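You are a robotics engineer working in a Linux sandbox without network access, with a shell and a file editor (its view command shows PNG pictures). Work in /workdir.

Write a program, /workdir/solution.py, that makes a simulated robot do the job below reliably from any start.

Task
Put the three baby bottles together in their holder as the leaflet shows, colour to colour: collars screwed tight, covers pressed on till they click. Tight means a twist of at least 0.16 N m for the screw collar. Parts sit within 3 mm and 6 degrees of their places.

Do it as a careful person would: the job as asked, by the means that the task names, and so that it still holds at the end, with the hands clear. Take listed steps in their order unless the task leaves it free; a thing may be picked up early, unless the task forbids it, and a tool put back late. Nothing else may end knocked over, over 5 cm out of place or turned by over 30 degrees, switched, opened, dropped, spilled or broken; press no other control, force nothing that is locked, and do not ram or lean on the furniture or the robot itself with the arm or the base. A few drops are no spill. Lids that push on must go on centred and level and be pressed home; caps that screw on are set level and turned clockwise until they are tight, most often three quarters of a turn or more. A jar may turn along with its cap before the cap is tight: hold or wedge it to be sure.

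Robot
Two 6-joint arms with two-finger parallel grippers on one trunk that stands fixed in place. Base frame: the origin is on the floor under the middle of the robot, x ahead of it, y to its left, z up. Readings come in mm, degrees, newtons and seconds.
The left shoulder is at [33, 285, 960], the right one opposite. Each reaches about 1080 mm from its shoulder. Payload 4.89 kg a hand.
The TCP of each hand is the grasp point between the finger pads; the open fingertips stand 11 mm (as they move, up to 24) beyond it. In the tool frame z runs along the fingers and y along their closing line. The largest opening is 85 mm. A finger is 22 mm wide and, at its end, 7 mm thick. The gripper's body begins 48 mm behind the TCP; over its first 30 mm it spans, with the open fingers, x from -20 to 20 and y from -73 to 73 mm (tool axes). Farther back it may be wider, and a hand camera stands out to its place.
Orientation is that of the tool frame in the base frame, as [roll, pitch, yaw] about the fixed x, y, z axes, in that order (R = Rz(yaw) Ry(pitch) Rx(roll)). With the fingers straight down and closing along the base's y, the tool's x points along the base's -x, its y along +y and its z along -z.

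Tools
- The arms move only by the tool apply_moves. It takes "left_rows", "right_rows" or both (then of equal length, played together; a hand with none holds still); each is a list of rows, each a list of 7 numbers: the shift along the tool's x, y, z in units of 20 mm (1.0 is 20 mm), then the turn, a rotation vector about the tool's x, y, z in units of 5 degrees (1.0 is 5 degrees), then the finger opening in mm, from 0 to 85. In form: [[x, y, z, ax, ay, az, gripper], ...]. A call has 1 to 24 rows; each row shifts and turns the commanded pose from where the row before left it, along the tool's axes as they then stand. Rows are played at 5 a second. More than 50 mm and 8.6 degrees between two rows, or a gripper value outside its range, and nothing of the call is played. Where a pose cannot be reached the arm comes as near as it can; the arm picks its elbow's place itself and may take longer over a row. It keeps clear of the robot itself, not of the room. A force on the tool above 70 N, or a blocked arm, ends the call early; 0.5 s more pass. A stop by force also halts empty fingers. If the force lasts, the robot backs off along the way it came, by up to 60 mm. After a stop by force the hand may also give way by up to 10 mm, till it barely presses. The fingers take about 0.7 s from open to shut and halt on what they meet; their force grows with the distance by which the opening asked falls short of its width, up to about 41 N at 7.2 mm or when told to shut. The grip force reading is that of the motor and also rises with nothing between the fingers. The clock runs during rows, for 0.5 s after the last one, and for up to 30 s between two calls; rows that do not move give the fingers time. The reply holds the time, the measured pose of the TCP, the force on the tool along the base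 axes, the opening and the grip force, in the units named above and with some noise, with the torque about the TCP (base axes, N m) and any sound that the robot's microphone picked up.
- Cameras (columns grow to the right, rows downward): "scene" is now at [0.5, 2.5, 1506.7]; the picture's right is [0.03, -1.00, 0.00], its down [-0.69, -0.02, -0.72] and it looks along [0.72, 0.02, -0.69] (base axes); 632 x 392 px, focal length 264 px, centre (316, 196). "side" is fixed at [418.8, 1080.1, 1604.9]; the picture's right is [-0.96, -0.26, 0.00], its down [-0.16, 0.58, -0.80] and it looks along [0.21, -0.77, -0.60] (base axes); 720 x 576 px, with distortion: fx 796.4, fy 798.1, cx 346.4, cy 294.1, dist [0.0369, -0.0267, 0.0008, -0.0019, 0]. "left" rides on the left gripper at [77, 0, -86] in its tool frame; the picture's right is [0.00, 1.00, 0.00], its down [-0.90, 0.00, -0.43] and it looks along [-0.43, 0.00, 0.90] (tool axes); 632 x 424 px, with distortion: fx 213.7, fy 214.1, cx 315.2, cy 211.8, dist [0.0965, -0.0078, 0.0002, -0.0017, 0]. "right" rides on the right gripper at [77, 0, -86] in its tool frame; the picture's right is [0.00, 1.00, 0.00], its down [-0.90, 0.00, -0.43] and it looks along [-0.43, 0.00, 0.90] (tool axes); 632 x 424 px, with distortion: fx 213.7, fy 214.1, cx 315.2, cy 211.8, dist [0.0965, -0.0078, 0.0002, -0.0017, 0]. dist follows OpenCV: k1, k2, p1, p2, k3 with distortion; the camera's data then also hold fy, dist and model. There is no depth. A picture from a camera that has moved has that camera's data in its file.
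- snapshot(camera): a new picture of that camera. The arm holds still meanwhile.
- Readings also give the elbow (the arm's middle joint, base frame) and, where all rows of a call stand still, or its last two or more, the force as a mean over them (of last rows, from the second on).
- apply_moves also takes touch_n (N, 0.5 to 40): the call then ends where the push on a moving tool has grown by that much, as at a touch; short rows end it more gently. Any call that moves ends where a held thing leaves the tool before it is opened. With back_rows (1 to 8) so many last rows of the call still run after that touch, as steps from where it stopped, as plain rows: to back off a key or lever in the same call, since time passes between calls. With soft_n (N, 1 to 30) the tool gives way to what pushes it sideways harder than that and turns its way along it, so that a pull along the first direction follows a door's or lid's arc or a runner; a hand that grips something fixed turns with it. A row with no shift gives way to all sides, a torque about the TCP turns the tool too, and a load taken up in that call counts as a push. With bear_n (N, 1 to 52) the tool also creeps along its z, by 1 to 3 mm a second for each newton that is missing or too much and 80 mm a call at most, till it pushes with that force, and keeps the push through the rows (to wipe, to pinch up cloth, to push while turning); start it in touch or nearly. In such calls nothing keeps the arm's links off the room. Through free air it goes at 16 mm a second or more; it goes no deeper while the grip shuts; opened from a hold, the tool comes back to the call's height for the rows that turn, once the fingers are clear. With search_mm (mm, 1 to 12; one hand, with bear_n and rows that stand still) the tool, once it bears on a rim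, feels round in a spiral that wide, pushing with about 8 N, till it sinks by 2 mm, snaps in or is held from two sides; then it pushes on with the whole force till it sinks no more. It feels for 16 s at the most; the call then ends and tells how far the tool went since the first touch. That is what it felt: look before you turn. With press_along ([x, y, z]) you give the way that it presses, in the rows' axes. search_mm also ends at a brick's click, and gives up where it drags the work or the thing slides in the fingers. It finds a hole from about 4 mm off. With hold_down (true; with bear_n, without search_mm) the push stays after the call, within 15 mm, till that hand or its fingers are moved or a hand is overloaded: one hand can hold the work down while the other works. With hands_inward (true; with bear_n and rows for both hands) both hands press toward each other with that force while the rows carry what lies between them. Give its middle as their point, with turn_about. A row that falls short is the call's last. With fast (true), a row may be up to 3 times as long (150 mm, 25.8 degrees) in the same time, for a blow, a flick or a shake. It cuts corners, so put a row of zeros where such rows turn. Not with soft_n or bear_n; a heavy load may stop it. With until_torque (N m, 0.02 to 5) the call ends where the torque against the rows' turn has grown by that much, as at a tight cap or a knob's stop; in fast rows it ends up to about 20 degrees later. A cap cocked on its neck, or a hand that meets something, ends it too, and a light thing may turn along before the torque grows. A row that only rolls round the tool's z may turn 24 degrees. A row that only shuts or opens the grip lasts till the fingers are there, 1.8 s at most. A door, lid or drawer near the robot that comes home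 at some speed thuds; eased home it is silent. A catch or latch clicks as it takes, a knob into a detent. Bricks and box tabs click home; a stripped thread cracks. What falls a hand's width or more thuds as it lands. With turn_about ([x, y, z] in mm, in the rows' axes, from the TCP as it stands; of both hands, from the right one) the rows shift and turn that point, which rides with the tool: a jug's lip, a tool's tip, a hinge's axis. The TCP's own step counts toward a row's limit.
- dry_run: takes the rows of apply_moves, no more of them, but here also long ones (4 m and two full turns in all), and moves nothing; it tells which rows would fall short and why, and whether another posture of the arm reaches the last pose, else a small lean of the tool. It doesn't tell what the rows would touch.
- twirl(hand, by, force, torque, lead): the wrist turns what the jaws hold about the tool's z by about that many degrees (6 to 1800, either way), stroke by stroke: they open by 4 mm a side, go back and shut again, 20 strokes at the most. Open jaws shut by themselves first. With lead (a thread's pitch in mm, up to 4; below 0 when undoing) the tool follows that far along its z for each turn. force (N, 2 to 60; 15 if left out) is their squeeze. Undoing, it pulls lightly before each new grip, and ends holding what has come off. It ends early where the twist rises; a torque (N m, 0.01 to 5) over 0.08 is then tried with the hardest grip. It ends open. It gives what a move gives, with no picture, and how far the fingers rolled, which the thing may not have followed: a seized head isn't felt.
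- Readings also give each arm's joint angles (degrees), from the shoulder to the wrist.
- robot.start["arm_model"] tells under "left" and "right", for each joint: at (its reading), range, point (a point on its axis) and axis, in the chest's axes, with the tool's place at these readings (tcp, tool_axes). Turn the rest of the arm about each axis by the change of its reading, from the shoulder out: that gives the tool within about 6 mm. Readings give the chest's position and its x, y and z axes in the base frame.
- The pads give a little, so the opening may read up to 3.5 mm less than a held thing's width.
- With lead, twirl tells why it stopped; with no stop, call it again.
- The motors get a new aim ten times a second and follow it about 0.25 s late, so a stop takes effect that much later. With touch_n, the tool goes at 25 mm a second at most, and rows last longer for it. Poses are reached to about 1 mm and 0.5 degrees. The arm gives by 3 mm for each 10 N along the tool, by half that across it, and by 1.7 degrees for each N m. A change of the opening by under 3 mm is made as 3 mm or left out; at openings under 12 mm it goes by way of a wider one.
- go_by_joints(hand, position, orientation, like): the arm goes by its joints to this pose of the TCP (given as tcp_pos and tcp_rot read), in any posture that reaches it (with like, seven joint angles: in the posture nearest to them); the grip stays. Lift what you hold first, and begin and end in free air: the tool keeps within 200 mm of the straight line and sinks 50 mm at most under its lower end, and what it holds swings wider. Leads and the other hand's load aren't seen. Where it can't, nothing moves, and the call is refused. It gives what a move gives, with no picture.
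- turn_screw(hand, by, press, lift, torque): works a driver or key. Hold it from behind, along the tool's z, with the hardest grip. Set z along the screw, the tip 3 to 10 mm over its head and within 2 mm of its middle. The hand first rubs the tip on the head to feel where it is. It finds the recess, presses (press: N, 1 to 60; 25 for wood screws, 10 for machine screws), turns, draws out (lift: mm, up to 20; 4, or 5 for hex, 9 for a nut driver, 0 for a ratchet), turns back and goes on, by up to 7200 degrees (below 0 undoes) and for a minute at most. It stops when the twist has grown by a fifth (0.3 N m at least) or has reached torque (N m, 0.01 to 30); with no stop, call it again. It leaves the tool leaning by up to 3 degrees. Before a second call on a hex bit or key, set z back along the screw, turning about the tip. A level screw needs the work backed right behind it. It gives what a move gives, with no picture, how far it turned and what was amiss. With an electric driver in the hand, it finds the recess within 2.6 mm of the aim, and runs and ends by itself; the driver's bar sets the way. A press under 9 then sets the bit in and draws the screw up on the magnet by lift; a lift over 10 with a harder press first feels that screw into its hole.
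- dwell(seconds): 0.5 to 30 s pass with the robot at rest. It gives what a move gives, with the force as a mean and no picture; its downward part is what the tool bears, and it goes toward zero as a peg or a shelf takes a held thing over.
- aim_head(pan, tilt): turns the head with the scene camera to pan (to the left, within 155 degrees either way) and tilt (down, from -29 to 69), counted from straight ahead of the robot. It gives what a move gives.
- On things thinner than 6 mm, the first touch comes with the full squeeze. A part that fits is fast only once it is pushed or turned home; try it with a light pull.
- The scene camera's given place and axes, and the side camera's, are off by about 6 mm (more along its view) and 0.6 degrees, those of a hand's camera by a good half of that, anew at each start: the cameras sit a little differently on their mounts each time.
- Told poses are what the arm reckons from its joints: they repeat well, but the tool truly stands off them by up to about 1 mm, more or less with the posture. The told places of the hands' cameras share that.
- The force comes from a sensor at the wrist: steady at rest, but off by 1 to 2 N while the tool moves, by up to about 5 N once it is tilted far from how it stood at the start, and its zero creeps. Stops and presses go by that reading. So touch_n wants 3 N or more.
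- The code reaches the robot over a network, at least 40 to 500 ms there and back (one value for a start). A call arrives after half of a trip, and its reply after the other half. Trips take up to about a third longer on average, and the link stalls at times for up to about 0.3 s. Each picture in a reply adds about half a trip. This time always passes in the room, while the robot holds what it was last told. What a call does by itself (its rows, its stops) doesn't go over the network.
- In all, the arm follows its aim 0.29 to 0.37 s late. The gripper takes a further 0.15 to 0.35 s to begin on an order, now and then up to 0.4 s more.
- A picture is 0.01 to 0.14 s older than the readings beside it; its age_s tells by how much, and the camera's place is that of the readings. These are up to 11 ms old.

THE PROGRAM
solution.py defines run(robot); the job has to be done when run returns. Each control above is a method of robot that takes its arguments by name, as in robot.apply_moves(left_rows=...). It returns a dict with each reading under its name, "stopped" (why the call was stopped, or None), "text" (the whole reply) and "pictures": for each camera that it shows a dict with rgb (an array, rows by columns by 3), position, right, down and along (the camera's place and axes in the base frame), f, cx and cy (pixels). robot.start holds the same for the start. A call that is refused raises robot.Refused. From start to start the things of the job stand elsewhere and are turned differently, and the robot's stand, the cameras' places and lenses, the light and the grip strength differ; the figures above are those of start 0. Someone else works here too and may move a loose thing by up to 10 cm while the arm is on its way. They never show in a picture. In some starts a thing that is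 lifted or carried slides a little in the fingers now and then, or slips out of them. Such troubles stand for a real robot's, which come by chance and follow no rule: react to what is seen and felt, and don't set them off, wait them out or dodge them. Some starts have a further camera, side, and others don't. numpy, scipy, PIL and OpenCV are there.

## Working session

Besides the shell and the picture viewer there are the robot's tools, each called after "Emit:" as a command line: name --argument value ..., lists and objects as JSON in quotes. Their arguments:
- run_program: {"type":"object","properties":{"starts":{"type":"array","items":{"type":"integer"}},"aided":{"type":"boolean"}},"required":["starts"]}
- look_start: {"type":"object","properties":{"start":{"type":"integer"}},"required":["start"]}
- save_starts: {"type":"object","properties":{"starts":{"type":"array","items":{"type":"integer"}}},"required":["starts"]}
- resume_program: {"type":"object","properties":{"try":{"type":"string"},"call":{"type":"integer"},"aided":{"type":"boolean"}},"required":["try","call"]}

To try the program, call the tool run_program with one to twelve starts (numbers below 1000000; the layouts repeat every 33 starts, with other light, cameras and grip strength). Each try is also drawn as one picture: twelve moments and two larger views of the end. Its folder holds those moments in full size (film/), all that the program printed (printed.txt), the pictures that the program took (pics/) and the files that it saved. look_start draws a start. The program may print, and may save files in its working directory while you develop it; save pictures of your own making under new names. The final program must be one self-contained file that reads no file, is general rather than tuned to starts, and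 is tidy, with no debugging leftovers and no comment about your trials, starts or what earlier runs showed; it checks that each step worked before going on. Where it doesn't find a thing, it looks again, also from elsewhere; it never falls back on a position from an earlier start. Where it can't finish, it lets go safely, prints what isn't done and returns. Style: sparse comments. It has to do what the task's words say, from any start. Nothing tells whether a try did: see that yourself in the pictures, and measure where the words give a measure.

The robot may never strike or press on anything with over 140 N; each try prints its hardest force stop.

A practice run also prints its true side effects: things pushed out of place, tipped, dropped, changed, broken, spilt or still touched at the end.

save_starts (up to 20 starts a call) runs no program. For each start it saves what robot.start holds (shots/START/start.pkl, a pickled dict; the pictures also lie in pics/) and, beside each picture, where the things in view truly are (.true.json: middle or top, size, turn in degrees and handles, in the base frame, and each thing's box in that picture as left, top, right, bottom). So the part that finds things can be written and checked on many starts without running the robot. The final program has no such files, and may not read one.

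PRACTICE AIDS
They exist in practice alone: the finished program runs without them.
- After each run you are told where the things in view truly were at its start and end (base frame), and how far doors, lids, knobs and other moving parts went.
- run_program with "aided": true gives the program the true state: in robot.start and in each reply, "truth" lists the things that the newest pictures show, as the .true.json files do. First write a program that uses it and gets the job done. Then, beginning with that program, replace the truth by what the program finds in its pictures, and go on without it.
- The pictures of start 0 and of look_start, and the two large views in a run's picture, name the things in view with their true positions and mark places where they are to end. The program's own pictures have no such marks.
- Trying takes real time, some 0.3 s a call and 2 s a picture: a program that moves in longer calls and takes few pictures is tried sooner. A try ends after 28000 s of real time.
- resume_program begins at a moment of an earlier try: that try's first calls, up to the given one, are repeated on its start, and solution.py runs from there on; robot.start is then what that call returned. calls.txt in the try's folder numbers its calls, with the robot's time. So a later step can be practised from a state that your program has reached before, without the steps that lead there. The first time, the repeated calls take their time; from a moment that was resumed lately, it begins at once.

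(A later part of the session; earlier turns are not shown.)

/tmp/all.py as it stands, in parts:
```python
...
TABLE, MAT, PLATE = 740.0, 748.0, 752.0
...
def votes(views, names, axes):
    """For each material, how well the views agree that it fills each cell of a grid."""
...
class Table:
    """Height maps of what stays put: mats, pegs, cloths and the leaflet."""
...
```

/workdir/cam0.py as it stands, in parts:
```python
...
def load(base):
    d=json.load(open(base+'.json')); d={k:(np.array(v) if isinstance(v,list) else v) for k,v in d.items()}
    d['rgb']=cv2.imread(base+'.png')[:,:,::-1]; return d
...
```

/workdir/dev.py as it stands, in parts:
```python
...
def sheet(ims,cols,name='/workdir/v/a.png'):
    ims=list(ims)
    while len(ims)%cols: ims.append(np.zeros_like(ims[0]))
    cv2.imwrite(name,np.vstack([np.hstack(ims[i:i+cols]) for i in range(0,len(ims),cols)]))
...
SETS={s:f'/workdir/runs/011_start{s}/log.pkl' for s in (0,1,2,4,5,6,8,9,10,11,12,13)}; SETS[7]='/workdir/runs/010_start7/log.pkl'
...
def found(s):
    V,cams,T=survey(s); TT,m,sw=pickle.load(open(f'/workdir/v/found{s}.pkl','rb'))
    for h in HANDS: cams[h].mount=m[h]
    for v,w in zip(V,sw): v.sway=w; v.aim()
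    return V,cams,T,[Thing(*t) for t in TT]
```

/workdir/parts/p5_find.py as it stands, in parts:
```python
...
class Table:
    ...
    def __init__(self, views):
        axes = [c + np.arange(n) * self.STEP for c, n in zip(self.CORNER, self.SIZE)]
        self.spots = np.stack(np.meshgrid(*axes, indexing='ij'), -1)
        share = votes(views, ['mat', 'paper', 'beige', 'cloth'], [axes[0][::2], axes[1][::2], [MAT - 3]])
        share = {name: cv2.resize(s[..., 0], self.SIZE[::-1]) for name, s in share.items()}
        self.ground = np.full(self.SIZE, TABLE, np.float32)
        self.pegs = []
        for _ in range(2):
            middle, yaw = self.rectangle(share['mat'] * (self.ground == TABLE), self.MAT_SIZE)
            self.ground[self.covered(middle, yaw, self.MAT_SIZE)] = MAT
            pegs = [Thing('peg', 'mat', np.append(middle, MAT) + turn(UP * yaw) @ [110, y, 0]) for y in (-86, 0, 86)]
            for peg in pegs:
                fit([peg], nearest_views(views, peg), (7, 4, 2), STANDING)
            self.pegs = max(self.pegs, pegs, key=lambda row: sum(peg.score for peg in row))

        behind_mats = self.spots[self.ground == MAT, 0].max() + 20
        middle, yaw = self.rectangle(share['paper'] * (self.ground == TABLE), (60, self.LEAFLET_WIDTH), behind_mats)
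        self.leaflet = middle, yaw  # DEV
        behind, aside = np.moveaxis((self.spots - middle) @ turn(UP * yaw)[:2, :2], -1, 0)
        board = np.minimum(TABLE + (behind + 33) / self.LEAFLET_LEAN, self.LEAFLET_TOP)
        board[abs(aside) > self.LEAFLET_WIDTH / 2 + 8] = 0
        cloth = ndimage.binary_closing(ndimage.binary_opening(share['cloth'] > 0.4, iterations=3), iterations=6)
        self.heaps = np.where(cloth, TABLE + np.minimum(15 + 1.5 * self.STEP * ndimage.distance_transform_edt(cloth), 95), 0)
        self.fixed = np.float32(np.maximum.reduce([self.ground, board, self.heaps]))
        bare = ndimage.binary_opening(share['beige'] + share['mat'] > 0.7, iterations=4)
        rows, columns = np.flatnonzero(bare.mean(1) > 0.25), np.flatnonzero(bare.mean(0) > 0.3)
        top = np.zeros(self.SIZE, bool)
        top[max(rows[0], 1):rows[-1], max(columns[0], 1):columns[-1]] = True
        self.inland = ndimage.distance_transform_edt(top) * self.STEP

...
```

```bash
cd /workdir; cat dev.py; echo ------; cat t_find.py; echo -----; cat tf.sh; echo -----
```

```text
import glob,pickle,sys,time,os
_src=''.join(open(f).read() for f in sorted(glob.glob('/workdir/parts/p*.py')))
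open('/tmp/all.py','w').write(_src)
exec(compile(_src,'/tmp/all.py','exec'))
np.set_printoptions(precision=2, suppress=True, linewidth=200)
def rpy(r): return Rotation.from_euler('xyz', r, degrees=True).as_matrix()
def load_views(path,cams=None,sel=None):
    L=pickle.load(open(path,'rb')); cams=cams or {h:Camera() for h in HANDS}; V=[]
    for i,p in enumerate(L):
        if sel is not None and i not in sel: continue
        v=View(p,cams[p['hand']],(np.array(p['tcp']),rpy(p['rot'])),p['width']); v.hand=p['hand']; v.pic=p; v.i=i; V.append(v)
    return V,cams
def draw(view,things,scale=3,box=None,held=False,span=2):
    global DEV
    DEV=[]
    for t in things: match_edges(view,t,span,held=held)
    D=DEV; DEV=None
    im=np.ascontiguousarray(view.pic['rgb'][:,:,::-1])
    if box is None: box=(0,0,im.shape[1],im.shape[0])
    x0,y0,x1,y1=box
    M=np.array([[scale,0,(-x0+.5)*scale-.5],[0,scale,(-y0+.5)*scale-.5]],float)
    im=cv2.warpAffine(im,M,(int((x1-x0)*scale),int((y1-y0)*scale)),flags=cv2.INTER_CUBIC)
    for d in D:
        for p,a,o,s in zip(d[3],d[4],d[6],d[7]):
            q=M@[*p,1]; q2=M@[*(p+a*o),1]
            if s>.2: cv2.line(im,tuple(np.int32(q*16)),tuple(np.int32(q2*16)),(0,255,255),1,cv2.LINE_AA,4)
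            cv2.circle(im,tuple(np.int32(q*16)),16,(0,0,255) if s>.2 else (255,0,0),-1,cv2.LINE_AA,4)
    return im
def crop(view,t,px=300,held=False,pad=1.15,things=None):
    c=view.project(t.middle[None])[0]; r=t.shape.reach[-1]/2*view.focal[0]/max(20,((t.middle-view.eye)@view.axes[2]))*pad
    im=draw(view,things or [t],px/(2*r),(c[0]-r,c[1]-r,c[0]+r,c[1]+r),held)
    return cv2.resize(im,(px,px))
def sheet(ims,cols,name='/workdir/v/a.png'):
    ims=list(ims)
    while len(ims)%cols: ims.append(np.zeros_like(ims[0]))
    cv2.imwrite(name,np.vstack([np.hstack(ims[i:i+cols]) for i in range(0,len(ims),cols)]))
KIND={'feeding bottle':'bottle','vent tube':'vent','rubber teat':'teat','screw collar':'collar','teat cover':'cover'}
def truth_things(T):
    out=[];n={}
    for t in T:
        c=np.array(t['centre'])
        if t['name']=='bottle holder':
            for k,col in enumerate(COLOURS):
                p=c+heading(t["yaw"])*86*(k-1); o=Thing('ring',col,[p[0],p[1],752]); o.ttilt=0; o.true=o.middle; out.append(o)
        elif t['name'] in KIND:
            k=KIND[t['name']]; i=n.get(k,0); n[k]=i+1
            o=Thing(k,{'vent':'blue','teat':'beige'}.get(k,COLOURS[i%3]),c-UP*SHAPES[k].top/2); o.ttilt=t['tilt']; o.true=c; out.append(o)
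    return out
def from_truth(o,V):
    best=None
    for az in (range(0,360,45 if o.ttilt<40 else 20) if o.ttilt>2 else [0]):
        ax=heading(az,o.ttilt); t=Thing(o.kind,o.colour,o.true-ax*o.shape.top/2,ax)
        vs=sorted([v for v in V if v.sees(v.project(t.middle[None]))[0]],key=lambda v:norm(v.eye-t.middle))[:5]
        fit(t,vs,(6,4,2),np.array([4,4,4,10,10.]) if o.ttilt>2 else np.array([4,4,4,.1,.1]))
        if best is None or t.score>best.score: best=t
    best.true=o.true; best.ttilt=o.ttilt
    return best
SETS={s:f'/workdir/runs/011_start{s}/log.pkl' for s in (0,1,2,4,5,6,8,9,10,11,12,13)}; SETS[7]='/workdir/runs/010_start7/log.pkl'
def all_truth(s): return json.load(open(f'/workdir/shots/{s}/pics/000_scene.true.json'))
import json
def survey(s,cal=True):
    V,cams=load_views(SETS[s])
    for h in HANDS: balance([v for v in V if v.hand==h])
    T=None
    if cal:
        TT,m,sw=pickle.load(open('/workdir/cal3.pkl','rb'))[s]
        for h in HANDS: cams[h].mount=m[h]
        for v,w in zip(V,sw): v.sway=w; v.aim()
        T=[]
        for k,c,f,a,tilt,true in TT:
            t=Thing(k,c,f,a); t.ttilt=tilt; t.true=true; T.append(t)
    return V,cams,T
def show_maps(v):
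    out=np.zeros(v.raw.shape,np.float32)
    for k,c in dict(green=(0,255,0),pink=(200,80,255),yellow=(0,255,255),blue=(255,60,0),beige=(20,50,80),rubber=(235,205,175),mat=(90,70,30),glass=(50,50,50),cloth=(0,0,150)).items(): out+=v.map(k)[...,None]*np.float32(c)
    return np.uint8(np.clip(out,0,255))
def found(s):
    V,cams,T=survey(s); TT,m,sw=pickle.load(open(f'/workdir/v/found{s}.pkl','rb'))
    for h in HANDS: cams[h].mount=m[h]
    for v,w in zip(V,sw): v.sway=w; v.aim()
    return V,cams,T,[Thing(*t) for t in TT]
------
import dev; from dev import *
W=[(k,c) for k in ('ring','bottle','collar','cover') for c in COLOURS]+[('vent','blue'),('teat','beige')]*3
for s in map(int,sys.argv[2:]):
    V,cams,_=survey(s,0)
    TR=truth_things(max((v.pic['truth'] for v in V),key=len))
    t0=time.time(); tab=Table(V); F=find(V,[(k,c) for k in ('ring','collar','cover') for c in COLOURS],tab,thorough=False); n0=len(F)
    calibrate(F,V,tab,(6,4,3,2)); m0=[c.mount for c in cams.values()]
    t1=time.time(); tab=Table(V); F=find(V,W,tab); calibrate(F,V,tab,(3,2,2)); line=f'{s} {t1-t0:.1f}s {time.time()-t1:.1f}s n={n0},{len(F)}'
    line+=' pegs %.2f'%(min(p.score for p in tab.pegs))
    def good(t,o): return t.kind==o.kind and norm(t.middle-o.true)<4 and abs(t.tilt-o.ttilt)<7
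    for kind in ('ring','bottle','vent','teat','collar','cover'):
        tr=[max([t.score for t in F if good(t,o)],default=0) for o in TR if o.kind==kind]
        far=[t for t in dev.CANDS if t.kind==kind and not any(overlap(t,f) for f in F)]
        line+=f' | {kind} {min(tr):.2f}/{max([t.score for t in far],default=0):.2f}'
    E=np.array([t.middle-o.true for t in F for o in TR if good(t,o)])
    print(line,E.mean(0).round(1),E.std(0).round(1),'dm',max(abs(c.mount-m)[:3].max() for c,m in zip(cams.values(),m0)).round(1))
    for t in F:
        if not any(good(t,o) for o in TR): print('   BAD',t.kind,t.colour,t.middle,'%.0f %.2f'%(t.tilt,t.score),[(o.kind,o.true,o.ttilt) for o in TR if norm(o.true-t.middle)<50])
    pickle.dump(([(t.kind,t.colour,t.foot,t.axis) for t in F],tab,{h:c.mount for h,c in cams.items()}) if 0 else ([(t.kind,t.colour,t.foot,t.axis) for t in F],{h:c.mount for h,c in cams.items()},[v.sway for v in V]),open(f'/workdir/v/found{s}.pkl','wb'))
-----
export OMP_NUM_THREADS=1 OPENBLAS_NUM_THREADS=1; python t_find.py $1 0 1 2 4 5 6 > /tmp/a.txt 2>&1 &  python t_find.py $1 7 8 9 10 11 12 13 > /tmp/b.txt 2>&1; wait; cat /tmp/a.txt /tmp/b.txt | sed 's/array//g; s/np.float64//g'
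-----
```

```bash
cd /workdir; cat > t_dbg.py <<'E'
import dev; from dev import *
ims=[]
for s in (2,8,0,5):
    V,cams,T,F=found(s); tab=Table(V)
    m=tab.inland>0; print(s,tab.spots[m].min(0),tab.spots[m].max(0),[ (t.kind,t.true) for t in T if abs(t.true[1])>520])
    axes = [c + np.arange(n) * tab.STEP for c, n in zip(tab.CORNER, tab.SIZE)]
    share = votes(V, ['mat', 'paper', 'beige', 'cloth'], [axes[0][::2], axes[1][::2], [MAT - 3]])
    im=np.uint8(255*np.dstack([share['mat'][...,0],share['beige'][...,0],share['cloth'][...,0]]))
    ims.append(cv2.resize(im[::-1,::-1],None,fx=1.6,fy=1.6))
sheet(ims,2)
E
python t_dbg.py; cat src/x_base.py; ls runs | tail -30; cat src/e3.py
```

```text
2 [ 558. -534.] [1004.  586.] [('bottle', array([853., 603., 766.]))]
8 [ 556. -488.] [1004.  564.] [('bottle', array([875., 617., 765.])), ('bottle', array([653., 627., 766.])), ('cover', array([772., 531., 771.]))]
0 [ 556. -544.] [1034.  638.] []
5 [ 462. -546.] [898. 638.] []
import numpy as np, json, pickle, time
from scipy.spatial.transform import Rotation as Rot
np.set_printoptions(precision=2, suppress=True, linewidth=200)
def rpy(r): return Rot.from_euler('xyz', r, degrees=True).as_matrix()
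def rv(v): return Rot.from_rotvec(np.radians(v)).as_matrix()
DOWN = rpy([180,0,180])
def down(yaw=0, pitch=0): return rv([0,0,yaw]) @ rv([0,-pitch,0]) @ DOWN
class X:
    def __init__(s, robot):
        s.r = robot; s.last = robot.start; s.g = {h: min(85,robot.start[h+'_width']) for h in ('left','right')}; s.n=0; s.log=[]
    def pose(s, h): return np.array(s.last[h+'_tcp_pos']), rpy(s.last[h+'_tcp_rot'])
    def call(s, name, show=False, **k):
        t=time.time()
        r = getattr(s.r, name)(**k)
        if 'left_tcp_pos' in r: s.last = r
        if show: print(name, {a:b for a,b in k.items() if 'rows' not in a}, 'keys', list(r), 'pics', list(r.get('pictures',{})), 'real %.1f'%(time.time()-t)); print(r['text'])
        return r
    def brief(s,h,tag=''):
        r=s.last
        extra=[l for l in r['text'].split('\n') if not l.startswith(('time_s','left_','right_','chest','head'))]
        print(tag,'t',r['time_s'],h,r[h+'_tcp_pos'],r[h+'_tcp_rot'],'F',r[h+'_force'],'M',r[h+'_moment'],'w',r[h+'_width'],r[h+'_grasp_force'],'stop',r['stopped'],extra)
    def rows(s, h, p1, R1, g=None, step=45, ang=8):
        p0, R0 = s.pose(h); p1=np.array(p1,float)
        if R1 is None: R1=R0
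        if g is not None: s.g[h]=g
        w = np.degrees(Rot.from_matrix(R0.T@R1).as_rotvec())
        n = int(max(1, np.ceil(np.linalg.norm(p1-p0)/step), np.ceil(np.linalg.norm(w)/ang)))
        return [[*map(float,(R0@rv(w*i/n)).T@(p1-p0)/n/20), *map(float,w/n/5), s.g[h]] for i in range(n)]
    def move(s, h, p1, R1=None, g=None, step=45, ang=8, show=False, **k):
        rows = s.rows(h,p1,R1,g,step,ang)
        for i in range(0,len(rows),24):
            r = s.call('apply_moves', show, **{h+'_rows': rows[i:i+24]}, **k)
            if r['stopped']: break
        return r
    def grip(s,h,g,n=1,**k):
        s.g[h]=g
        return s.call('apply_moves', **{h+'_rows': [[0,0,0,0,0,0,g]]*n}, **k)
    def snap(s,cam,tag=''):
        r = s.call('snapshot', camera=cam)
        s.log.append((tag,cam,dict(r)))
        return r
    def truth(s,name,r=None):
        r=r or s.last
        t=r['truth']
        return [a for a in (t['things'] if isinstance(t,dict) else t) if name in a['name']]
    def save(s): pickle.dump(s.log, open('log.pkl','wb'))
def short(x,h,tag=''):
    r=x.last
    extra=[l[:110] for l in r['text'].split('\n') if not l.startswith(('time_s','left_','right_','chest','head')) and 'joints allow' not in l]
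    print(tag,'t',r['time_s'],r[h+'_tcp_pos'],r[h+'_tcp_rot'],'F',r[h+'_force'],'M',r[h+'_moment'],'w',r[h+'_width'],r[h+'_grasp_force'],extra)
X.brief=short
def both(x, L, Rr):
    (pl,Rl),(pr,Rr_)=L,Rr
    a=x.rows('left',pl,Rl); b=x.rows('right',pr,Rr_)
    n=max(len(a),len(b))
    a+=[[0]*6+[x.g['left']]]*(n-len(a)); b+=[[0]*6+[x.g['right']]]*(n-len(b))
    for i in range(0,n,24): r=x.call('apply_moves',left_rows=a[i:i+24],right_rows=b[i:i+24])
    return r
def look(x,h,tag=''):
    r=x.call('snapshot',camera=h); p=dict(r['pictures'][h]); p.update(hand=h,tag=tag,tcp=x.last[h+'_tcp_pos'],rot=x.last[h+'_tcp_rot'],width=x.last[h+'_width'],q=x.last[h+'_joint angles'],truth=r.get('truth'))
    x.log.append(p); return p
002_start1
003_start0
004_start3
005_start3
006_start3
007_start3
008_start3
009_start3
010_start7
011_start0
011_start1
011_start10
011_start11
011_start12
011_start13
011_start2
011_start4
011_start5
011_start6
011_start8
011_start9
012_start0
def tr(x):
    r=x.call('snapshot',camera='scene'); o=[]
    for name in ('cover','collar','feeding','holder'):
        t=min(x.truth(name,r),key=lambda a:np.linalg.norm(np.array(a['centre'][:2])-[690,77]))
        o.append((name,t['centre'],t['yaw'],t['tilt']))
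    print('     TRUE',o)
def run(robot):
    x = X(robot); x.g['right']=0
    x.grip('right',62); x.move('right',[690.8,77,960],down(-60)); x.move('right',[600,-300,1000],down(0))
    h='left'; H=[691.5,77.5]
    x.move(h,[540,398,900],DOWN,75); x.move(h,[540,398,780],DOWN); x.snap(h); x.grip(h,0); x.brief(h,'grip'); x.move(h,[540,398,960],DOWN); x.snap(h)
    x.move(h,[*H,960],DOWN);x.move(h,[*H,935],DOWN); x.snap(h); tr(x)
    x.move(h,[*H,870],DOWN,step=4,touch_n=4); x.brief(h,'touch'); tr(x); x.snap(h)
    for F in (6,10,14,18,22,26):
        x.grip(h,0,4,bear_n=F); x.brief(h,f'F{F}'); tr(x)
    x.snap(h)
    x.grip(h,70); x.move(h,[*H,960],DOWN); x.snap(h); tr(x)
    ring=np.array([690,77])+84*np.array([np.cos(np.radians(157)),np.sin(np.radians(157))])
    x.move(h,[*ring,960],down(-23),80); x.move(h,[*ring,776],down(-23)); x.snap(h); x.grip(h,0); x.brief(h,'ring'); tr(x)
    x.move(h,[*(ring+[-30,0]),776],down(-23),step=5); x.brief(h,'drag'); tr(x)
    x.move(h,[*(ring+[-90,0]),776],down(-23),step=5); x.brief(h,'drag'); tr(x)
    x.grip(h,80); x.move(h,[*(ring+[-90,0]),960],down(-23)); x.move(h,[600,300,1000],DOWN)
```

View /workdir/v/a.png

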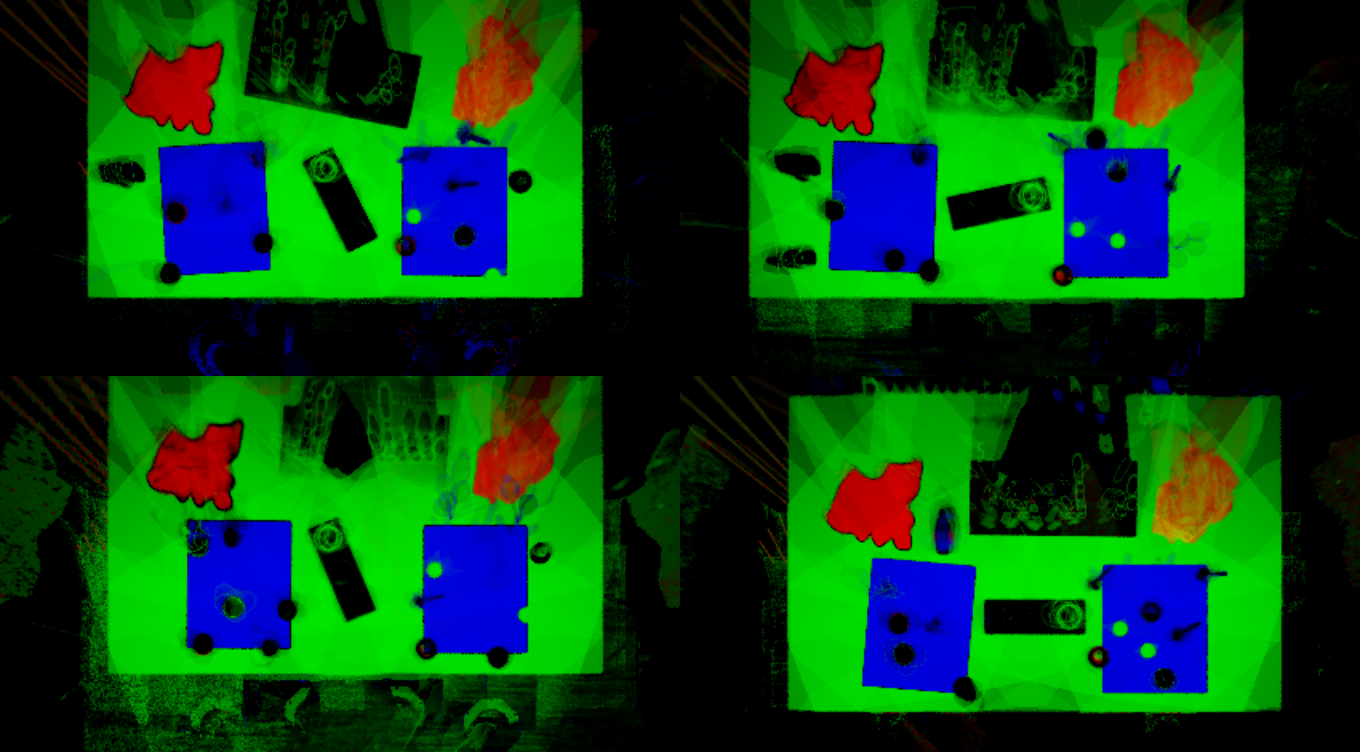

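```bash
cd /workdir; python - <<'E'
import re
s=open('parts/p5_find.py').read()
old=s[s.index("        bare = ndimage.binary_opening(share['beige']"):s.index("        top = np.zeros(self.SIZE, bool)")]
new="""        bare = ndimage.binary_opening(share['beige'] + share['mat'] > 0.55, iterations=4)
        rows, columns = (np.flatnonzero(p > 0.3 * p.max()) for p in (bare.sum(1), bare.sum(0)))
"""
open('parts/p5_find.py','w').write(s.replace(old,new))
E
cat > t_dbg.py <<'E'
import dev; from dev import *
for s in sorted(SETS):
    V,cams,T,F=found(s); tab=Table(V)
    m=tab.inland>0; print(s,tab.spots[m].min(0),tab.spots[m].max(0),np.ptp(tab.spots[m],axis=0), tab.leaflet)
E
python t_dbg.py; bash tf.sh 0
```

```text
0 [ 554. -586.] [1184.  648.] [ 630. 1234.] (array([1056.,   12.]), np.float64(-4.0))
1 [ 460. -536.] [1188.  696.] [ 728. 1232.] (array([930., 138.]), np.float64(2.0))
2 [ 556. -536.] [1036.  694.] [ 480. 1230.] (array([1044.,  100.]), np.float64(-12.0))
4 [ 460. -586.] [1144.  650.] [ 684. 1236.] (array([922.,  40.]), np.float64(-4.0))
5 [ 460. -582.] [1198.  646.] [ 738. 1228.] (array([926., -16.]), np.float64(-1.0))
6 [ 460. -486.] [1154.  744.] [ 694. 1230.] (array([938.,  86.]), np.float64(6.0))
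7 [ 552. -548.] [1040.  692.] [ 488. 1240.] (array([1062.,  138.]), np.float64(-3.0))
8 [ 554. -490.] [1052.  738.] [ 498. 1228.] (array([1032.,   94.]), np.float64(-3.0))
9 [ 458. -536.] [1170.  694.] [ 712. 1230.] (array([946.,  64.]), np.float64(-8.0))
10 [ 508. -586.] [1162.  646.] [ 654. 1232.] (array([992.,  78.]), np.float64(-10.0))
11 [ 460. -630.] [1204.  600.] [ 744. 1230.] (array([946., -24.]), np.float64(-11.0))
12 [ 458. -534.] [1188.  694.] [ 730. 1228.] (array([944.,   8.]), np.float64(0.0))
13 [ 506. -586.] [1190.  648.] [ 684. 1234.] (array([984.,  62.]), np.float64(2.0))
0 10.5s 18.2s n=9,18 pegs 0.63 | ring 0.53/0.00 | bottle 0.51/0.10 | vent 0.40/0.17 | teat 0.92/0.28 | collar 0.59/0.00 | cover 0.69/0.00 [-0.8 -0.4  0.4] [0.4 0.2 0.6] dm 0.3
1 9.5s 20.6s n=9,18 pegs 0.43 | ring 0.56/0.00 | bottle 0.51/0.09 | vent 0.74/0.16 | teat 0.68/0.31 | collar 0.57/0.00 | cover 0.66/0.00 [0.9 0.4 0.2] [0.5 0.3 0.4] dm 0.2
2 10.2s 18.6s n=9,18 pegs 0.63 | ring 0.65/0.00 | bottle 0.58/0.00 | vent 0.62/0.18 | teat 0.85/0.41 | collar 0.70/0.10 | cover 0.81/0.00 [0.2 0.6 0.2] [0.5 0.8 0.5] dm 0.4
4 9.0s 18.2s n=9,18 pegs 0.43 | ring 0.65/0.00 | bottle 0.56/0.00 | vent 0.76/0.17 | teat 0.93/0.36 | collar 0.59/0.00 | cover 0.76/0.00 [ 0.2 -0.7  0.2] [0.4 0.4 0.4] dm 0.5
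5 9.8s 21.7s n=9,18 pegs 0.48 | ring 0.59/0.00 | bottle 0.51/0.13 | vent 0.66/0.16 | teat 0.85/0.41 | collar 0.65/0.00 | cover 0.81/0.00 [ 0.6  1.2 -0. ] [0.3 0.3 0.4] dm 0.4
6 9.7s 17.4s n=9,18 pegs 0.38 | ring 0.44/0.00 | bottle 0.53/0.12 | vent 0.72/0.19 | teat 0.94/0.31 | collar 0.69/0.00 | cover 0.82/0.00 [ 0.5  1.  -0.1] [0.3 0.7 0.3] dm 0.8
7 10.4s 19.6s n=9,18 pegs 0.60 | ring 0.60/0.00 | bottle 0.52/0.10 | vent 0.57/0.22 | teat 1.02/0.41 | collar 0.73/0.00 | cover 0.69/0.00 [ 0.3 -1.5  0. ] [0.5 0.4 0.4] dm 1.1
8 9.2s 19.8s n=7,18 pegs 0.46 | ring 0.57/0.00 | bottle 0.62/0.09 | vent 0.66/0.16 | teat 0.71/0.29 | collar 0.53/0.00 | cover 0.76/0.00 [-0.3 -1.7  0.1] [0.4 0.6 0.4] dm 1.6
9 9.7s 18.4s n=9,18 pegs 0.58 | ring 0.63/0.00 | bottle 0.53/0.00 | vent 0.68/0.16 | teat 0.95/0.34 | collar 0.64/0.00 | cover 0.70/0.00 [-0.9 -0.3  0.2] [0.4 0.3 0.4] dm 1.0
10 9.6s 17.1s n=8,18 pegs 0.38 | ring 0.64/0.00 | bottle 0.57/0.09 | vent 0.74/0.17 | teat 0.90/0.43 | collar 0.73/0.08 | cover 0.75/0.00 [ 0.3 -0.8  0.1] [0.5 0.8 0.5] dm 0.6
11 9.3s 18.8s n=9,18 pegs 0.63 | ring 0.55/0.00 | bottle 0.49/0.08 | vent 0.74/0.16 | teat 0.94/0.27 | collar 0.77/0.00 | cover 0.77/0.00 [0.7 0.7 0. ] [0.4 0.4 0.3] dm 0.7
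12 9.5s 18.2s n=9,18 pegs 0.21 | ring 0.62/0.00 | bottle 0.65/0.09 | vent 0.73/0.17 | teat 1.06/0.40 | collar 0.68/0.00 | cover 0.81/0.00 [-0.6  0.9  0.2] [0.6 0.3 0.4] dm 0.4
13 8.7s 19.1s n=9,18 pegs 0.72 | ring 0.57/0.00 | bottle 0.53/0.00 | vent 0.57/0.18 | teat 0.85/0.37 | collar 0.76/0.00 | cover 0.79/0.00 [ 0.3 -0.1  0.1] [0.5 0.5 0.3] dm 0.2
```

```bash
cd /workdir; cat > t_dbg.py <<'E'
import pickle,glob,numpy as np
np.set_printoptions(precision=1, suppress=True, linewidth=200)
for s in range(0,20,2):
    S=pickle.load(open(f'shots/{s}/start.pkl','rb'))
    m=S['arm_model']['right']
    j=m['joints'][0] if 'joints' in m else m
    print(s,S['chest position'],np.array(S['chest axes']).ravel(),S['left_tcp_pos'],S['right_tcp_pos'],S['left_tcp_rot'],str(j)[:130])
print([k for k in S])
E
python t_dbg.py; cat src/e4.py | head -30; cat src/e2.py | head -50
```

```text
0 [-0.0, 0.2, 960.0] [1. 0. 0. 0. 1. 0. 0. 0. 1.] [606.8, 175.6, 1033.3] [534.6, -302.8, 1062.8] [180.0, 0.0, 180.0] {'at': [-2.06, -1.87, 0.0, 103.64, 101.79, 89.99, -2.06], 'range': [[-170.0, 170.0], [-95.0, 112.0], [0.0, 0.0], [2.0, 164.0], [-6
2 [0.1, 0.1, 960.1] [ 1. -0.  0.  0.  1.  0.  0.  0.  1.] [639.4, 219.9, 1059.7] [591.9, -265.6, 1049.0] [180.0, 0.0, -180.0] {'at': [2.23, 7.59, 0.0, 95.72, 103.33, 90.05, 2.27], 'range': [[-170.0, 170.0], [-95.0, 112.0], [0.0, 0.0], [2.0, 164.0], [-66.0,
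4 [-0.0, -0.0, 960.2] [ 1. -0.  0.  0.  1.  0.  0.  0.  1.] [534.5, 168.4, 1015.2] [545.6, -274.6, 1076.2] [180.0, 0.0, 180.0] {'at': [1.34, 0.39, 0.0, 99.41, 99.75, 90.01, 1.34], 'range': [[-170.0, 170.0], [-95.0, 112.0], [0.0, 0.0], [2.0, 164.0], [-66.0, 
6 [0.1, 0.0, 960.0] [ 1. -0.  0.  0.  1.  0.  0.  0.  1.] [699.2, 300.7, 1045.9] [598.3, -217.7, 998.7] [180.0, 0.0, 180.0] {'at': [7.13, 12.37, 0.0, 97.67, 110.01, 90.02, 7.15], 'range': [[-170.0, 170.0], [-95.0, 112.0], [0.0, 0.0], [2.0, 164.0], [-66.0
8 [-0.0, 0.1, 959.9] [ 1. -0.  0.  0.  1.  0.  0.  0.  1.] [585.4, 257.3, 1043.7] [515.3, -221.5, 1027.8] [-179.9, 0.0, -179.9] {'at': [7.91, 0.49, 0.0, 106.6, 107.1, 90.04, 8.02], 'range': [[-170.0, 170.0], [-95.0, 112.0], [0.0, 0.0], [2.0, 164.0], [-66.0, 
10 [-0.2, 0.1, 960.1] [ 1. -0.  0.  0.  1.  0.  0.  0.  1.] [519.4, 211.7, 1006.8] [630.6, -279.7, 1011.5] [-180.0, 0.0, 180.0] {'at': [0.64, 13.44, 0.0, 94.36, 107.83, 90.01, 0.8], 'range': [[-170.0, 170.0], [-95.0, 112.0], [0.0, 0.0], [2.0, 164.0], [-66.0,
12 [-0.1, 0.1, 960.1] [1. 0. 0. 0. 1. 0. 0. 0. 1.] [644.2, 303.5, 1042.6] [537.4, -302.4, 1027.7] [-180.0, 0.0, 180.0] {'at': [-1.98, -0.23, 0.0, 107.34, 107.11, 89.98, -2.08], 'range': [[-170.0, 170.0], [-95.0, 112.0], [0.0, 0.0], [2.0, 164.0], [-6
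14 [0.0, -0.1, 960.1] [ 1. -0.  0.  0.  1.  0.  0.  0.  1.] [589.4, 120.3, 1070.5] [540.4, -245.8, 1080.7] [-180.0, 0.1, 180.0] {'at': [4.75, 0.81, 0.0, 98.37, 99.25, 90.02, 4.54], 'range': [[-170.0, 170.0], [-95.0, 112.0], [0.0, 0.0], [2.0, 164.0], [-66.0, 
16 [0.1, 0.2, 960.0] [ 1. -0.  0.  0.  1.  0.  0.  0.  1.] [539.6, 150.5, 1067.2] [530.6, -275.9, 1072.0] [180.0, 0.0, -180.0] {'at': [1.23, -1.64, 0.0, 102.04, 100.39, 90.0, 1.25], 'range': [[-170.0, 170.0], [-95.0, 112.0], [0.0, 0.0], [2.0, 164.0], [-66.0
18 [0.1, 0.1, 960.0] [ 1. -0.  0.  0.  1.  0.  0.  0.  1.] [550.3, 263.5, 979.4] [566.5, -185.9, 1004.2] [-180.0, 0.0, 180.0] {'at': [10.91, 9.85, 0.0, 99.93, 109.8, 89.97, 10.94], 'range': [[-170.0, 170.0], [-95.0, 112.0], [0.0, 0.0], [2.0, 164.0], [-66.0
['stopped', 'text', 'time_s', 'left_tcp_pos', 'left_tcp_rot', 'left_force', 'left_moment', 'left_width', 'left_grasp_force', 'left_joint angles', 'left_elbow', 'right_tcp_pos', 'right_tcp_rot', 'right_force', 'right_moment', 'right_width', 'right_grasp_force', 'right_joint angles', 'right_elbow', 'chest position', 'chest axes', 'head pan, tilt', 'pictures', 'arm_model']
def run(robot):
    x = X(robot)
    V=[((640,330,1030),0,0),((690,240,1000),-70,0),((620,200,960),-10,10),((640,440,980),70,0),((740,330,1030),150,0),((720,330,1030),70,0),((830,300,1040),10,10)]
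    for p,yaw,t in V:
        both(x,((p[0],p[1]+30,p[2]),down(-yaw,t)),((p[0],-p[1]+60,p[2]),down(yaw,t)))
        if p[0]!=720: look(x,'left'); look(x,'right')
    x.save()
def tr(x,name,near):
    r=x.call('snapshot',camera='scene')
    t=min(x.truth(name,r),key=lambda a:np.linalg.norm(np.array(a['centre'][:2])-near[:2]))
    print('   TRUE',t); return t
def pick(x,h,p,z,w,R=DOWN,pre=85):
    x.move(h,[p[0],p[1],960],R,pre); x.move(h,[p[0],p[1],z+15],R); x.move(h,[p[0],p[1],z],R,step=10)
    x.snap(h,'pre'); x.grip(h,w); x.brief(h,'grasp'); x.move(h,[p[0],p[1],960],R); x.brief(h,'lifted'); x.snap(h,'held')
def run(robot):
    x = X(robot)
    H=np.array([690,77.])
    x.move('right',[600,-300,1000],DOWN)
    pick(x,'left',[736,293],825,0)
    x.move('left',[*H,960],DOWN); x.move('left',[*H,860],DOWN); x.snap('left','over ring'); tr(x,'bottle',H)
    x.move('left',[*H,810],DOWN,step=5,touch_n=5); x.brief('left','touch'); tr(x,'feeding',H)
    x.grip('left',0,3,bear_n=15); x.brief('left','bear'); tr(x,'feeding',H)
    p,R=x.pose('left')
    x.move('left',p+[0,0,3],DOWN); x.brief('left','up3')
    x.move('left',p+[0,0,3],down(20),ang=4,until_torque=0.3); x.brief('left','twist'); tr(x,'feeding',H); tr(x,'holder',H)
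    x.grip('left',70); x.move('left',[*H,950],DOWN); x.snap('left','placed'); tr(x,'feeding',H)
    x.move('left',[600,350,1000],DOWN)
    pick(x,'right',[485,-198],834,0,pre=50)
    x.move('right',[*H,960],DOWN); x.move('right',[*H,890],DOWN); x.snap('right','over'); tr(x,'vent',H)
    x.move('right',[*H,850],DOWN,step=5,touch_n=4); x.brief('right','touch'); tr(x,'vent',H)
    x.grip('right',0,3,bear_n=10); x.brief('right','bear'); tr(x,'vent',H)
    x.grip('right',50); x.move('right',[*H,920],DOWN); x.snap('right','placed'); tr(x,'vent',H)
    x.move('right',[*H,960],DOWN)
    pick(x,'right',[738,-234],777,20,pre=55)
    x.move('right',[*H,960],DOWN); x.move('right',[*H,900],DOWN); x.snap('right','over'); tr(x,'teat',H)
    x.move('right',[*H,860],DOWN,step=5,touch_n=4); x.brief('right','touch'); tr(x,'rubber',H)
    x.grip('right',20,3,bear_n=10); x.brief('right','bear'); tr(x,'rubber',H)
    x.grip('right',50); x.move('right',[*H,920],DOWN); x.snap('right','placed'); tr(x,'rubber',H)
    x.move('right',[*H,960],DOWN)
    pick(x,'right',[553,-106],772,0,pre=70)
    x.move('right',[*H,960],DOWN); x.move('right',[*H,915],DOWN); x.snap('right','over'); tr(x,'collar',H)
    x.move('right',[*H,840],DOWN,step=5,touch_n=4); x.brief('right','touch'); tr(x,'collar',H)
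    x.grip('right',0,3,bear_n=6); x.brief('right','bear'); tr(x,'collar',H); x.snap('right','collar on')
    for k in range(4):
        x.call('twirl',hand='right',by=180,force=20,torque=0.2,lead=3); x.brief('right','twirl'); tr(x,'collar',H); tr(x,'feeding',H); tr(x,'holder',H)
    x.grip('right',70); x.move('right',[*H,920],DOWN); x.snap('right','placed')
    x.move('right',[*H,960],DOWN); x.move('right',[600,-300,1000],DOWN)
    x.save()
```

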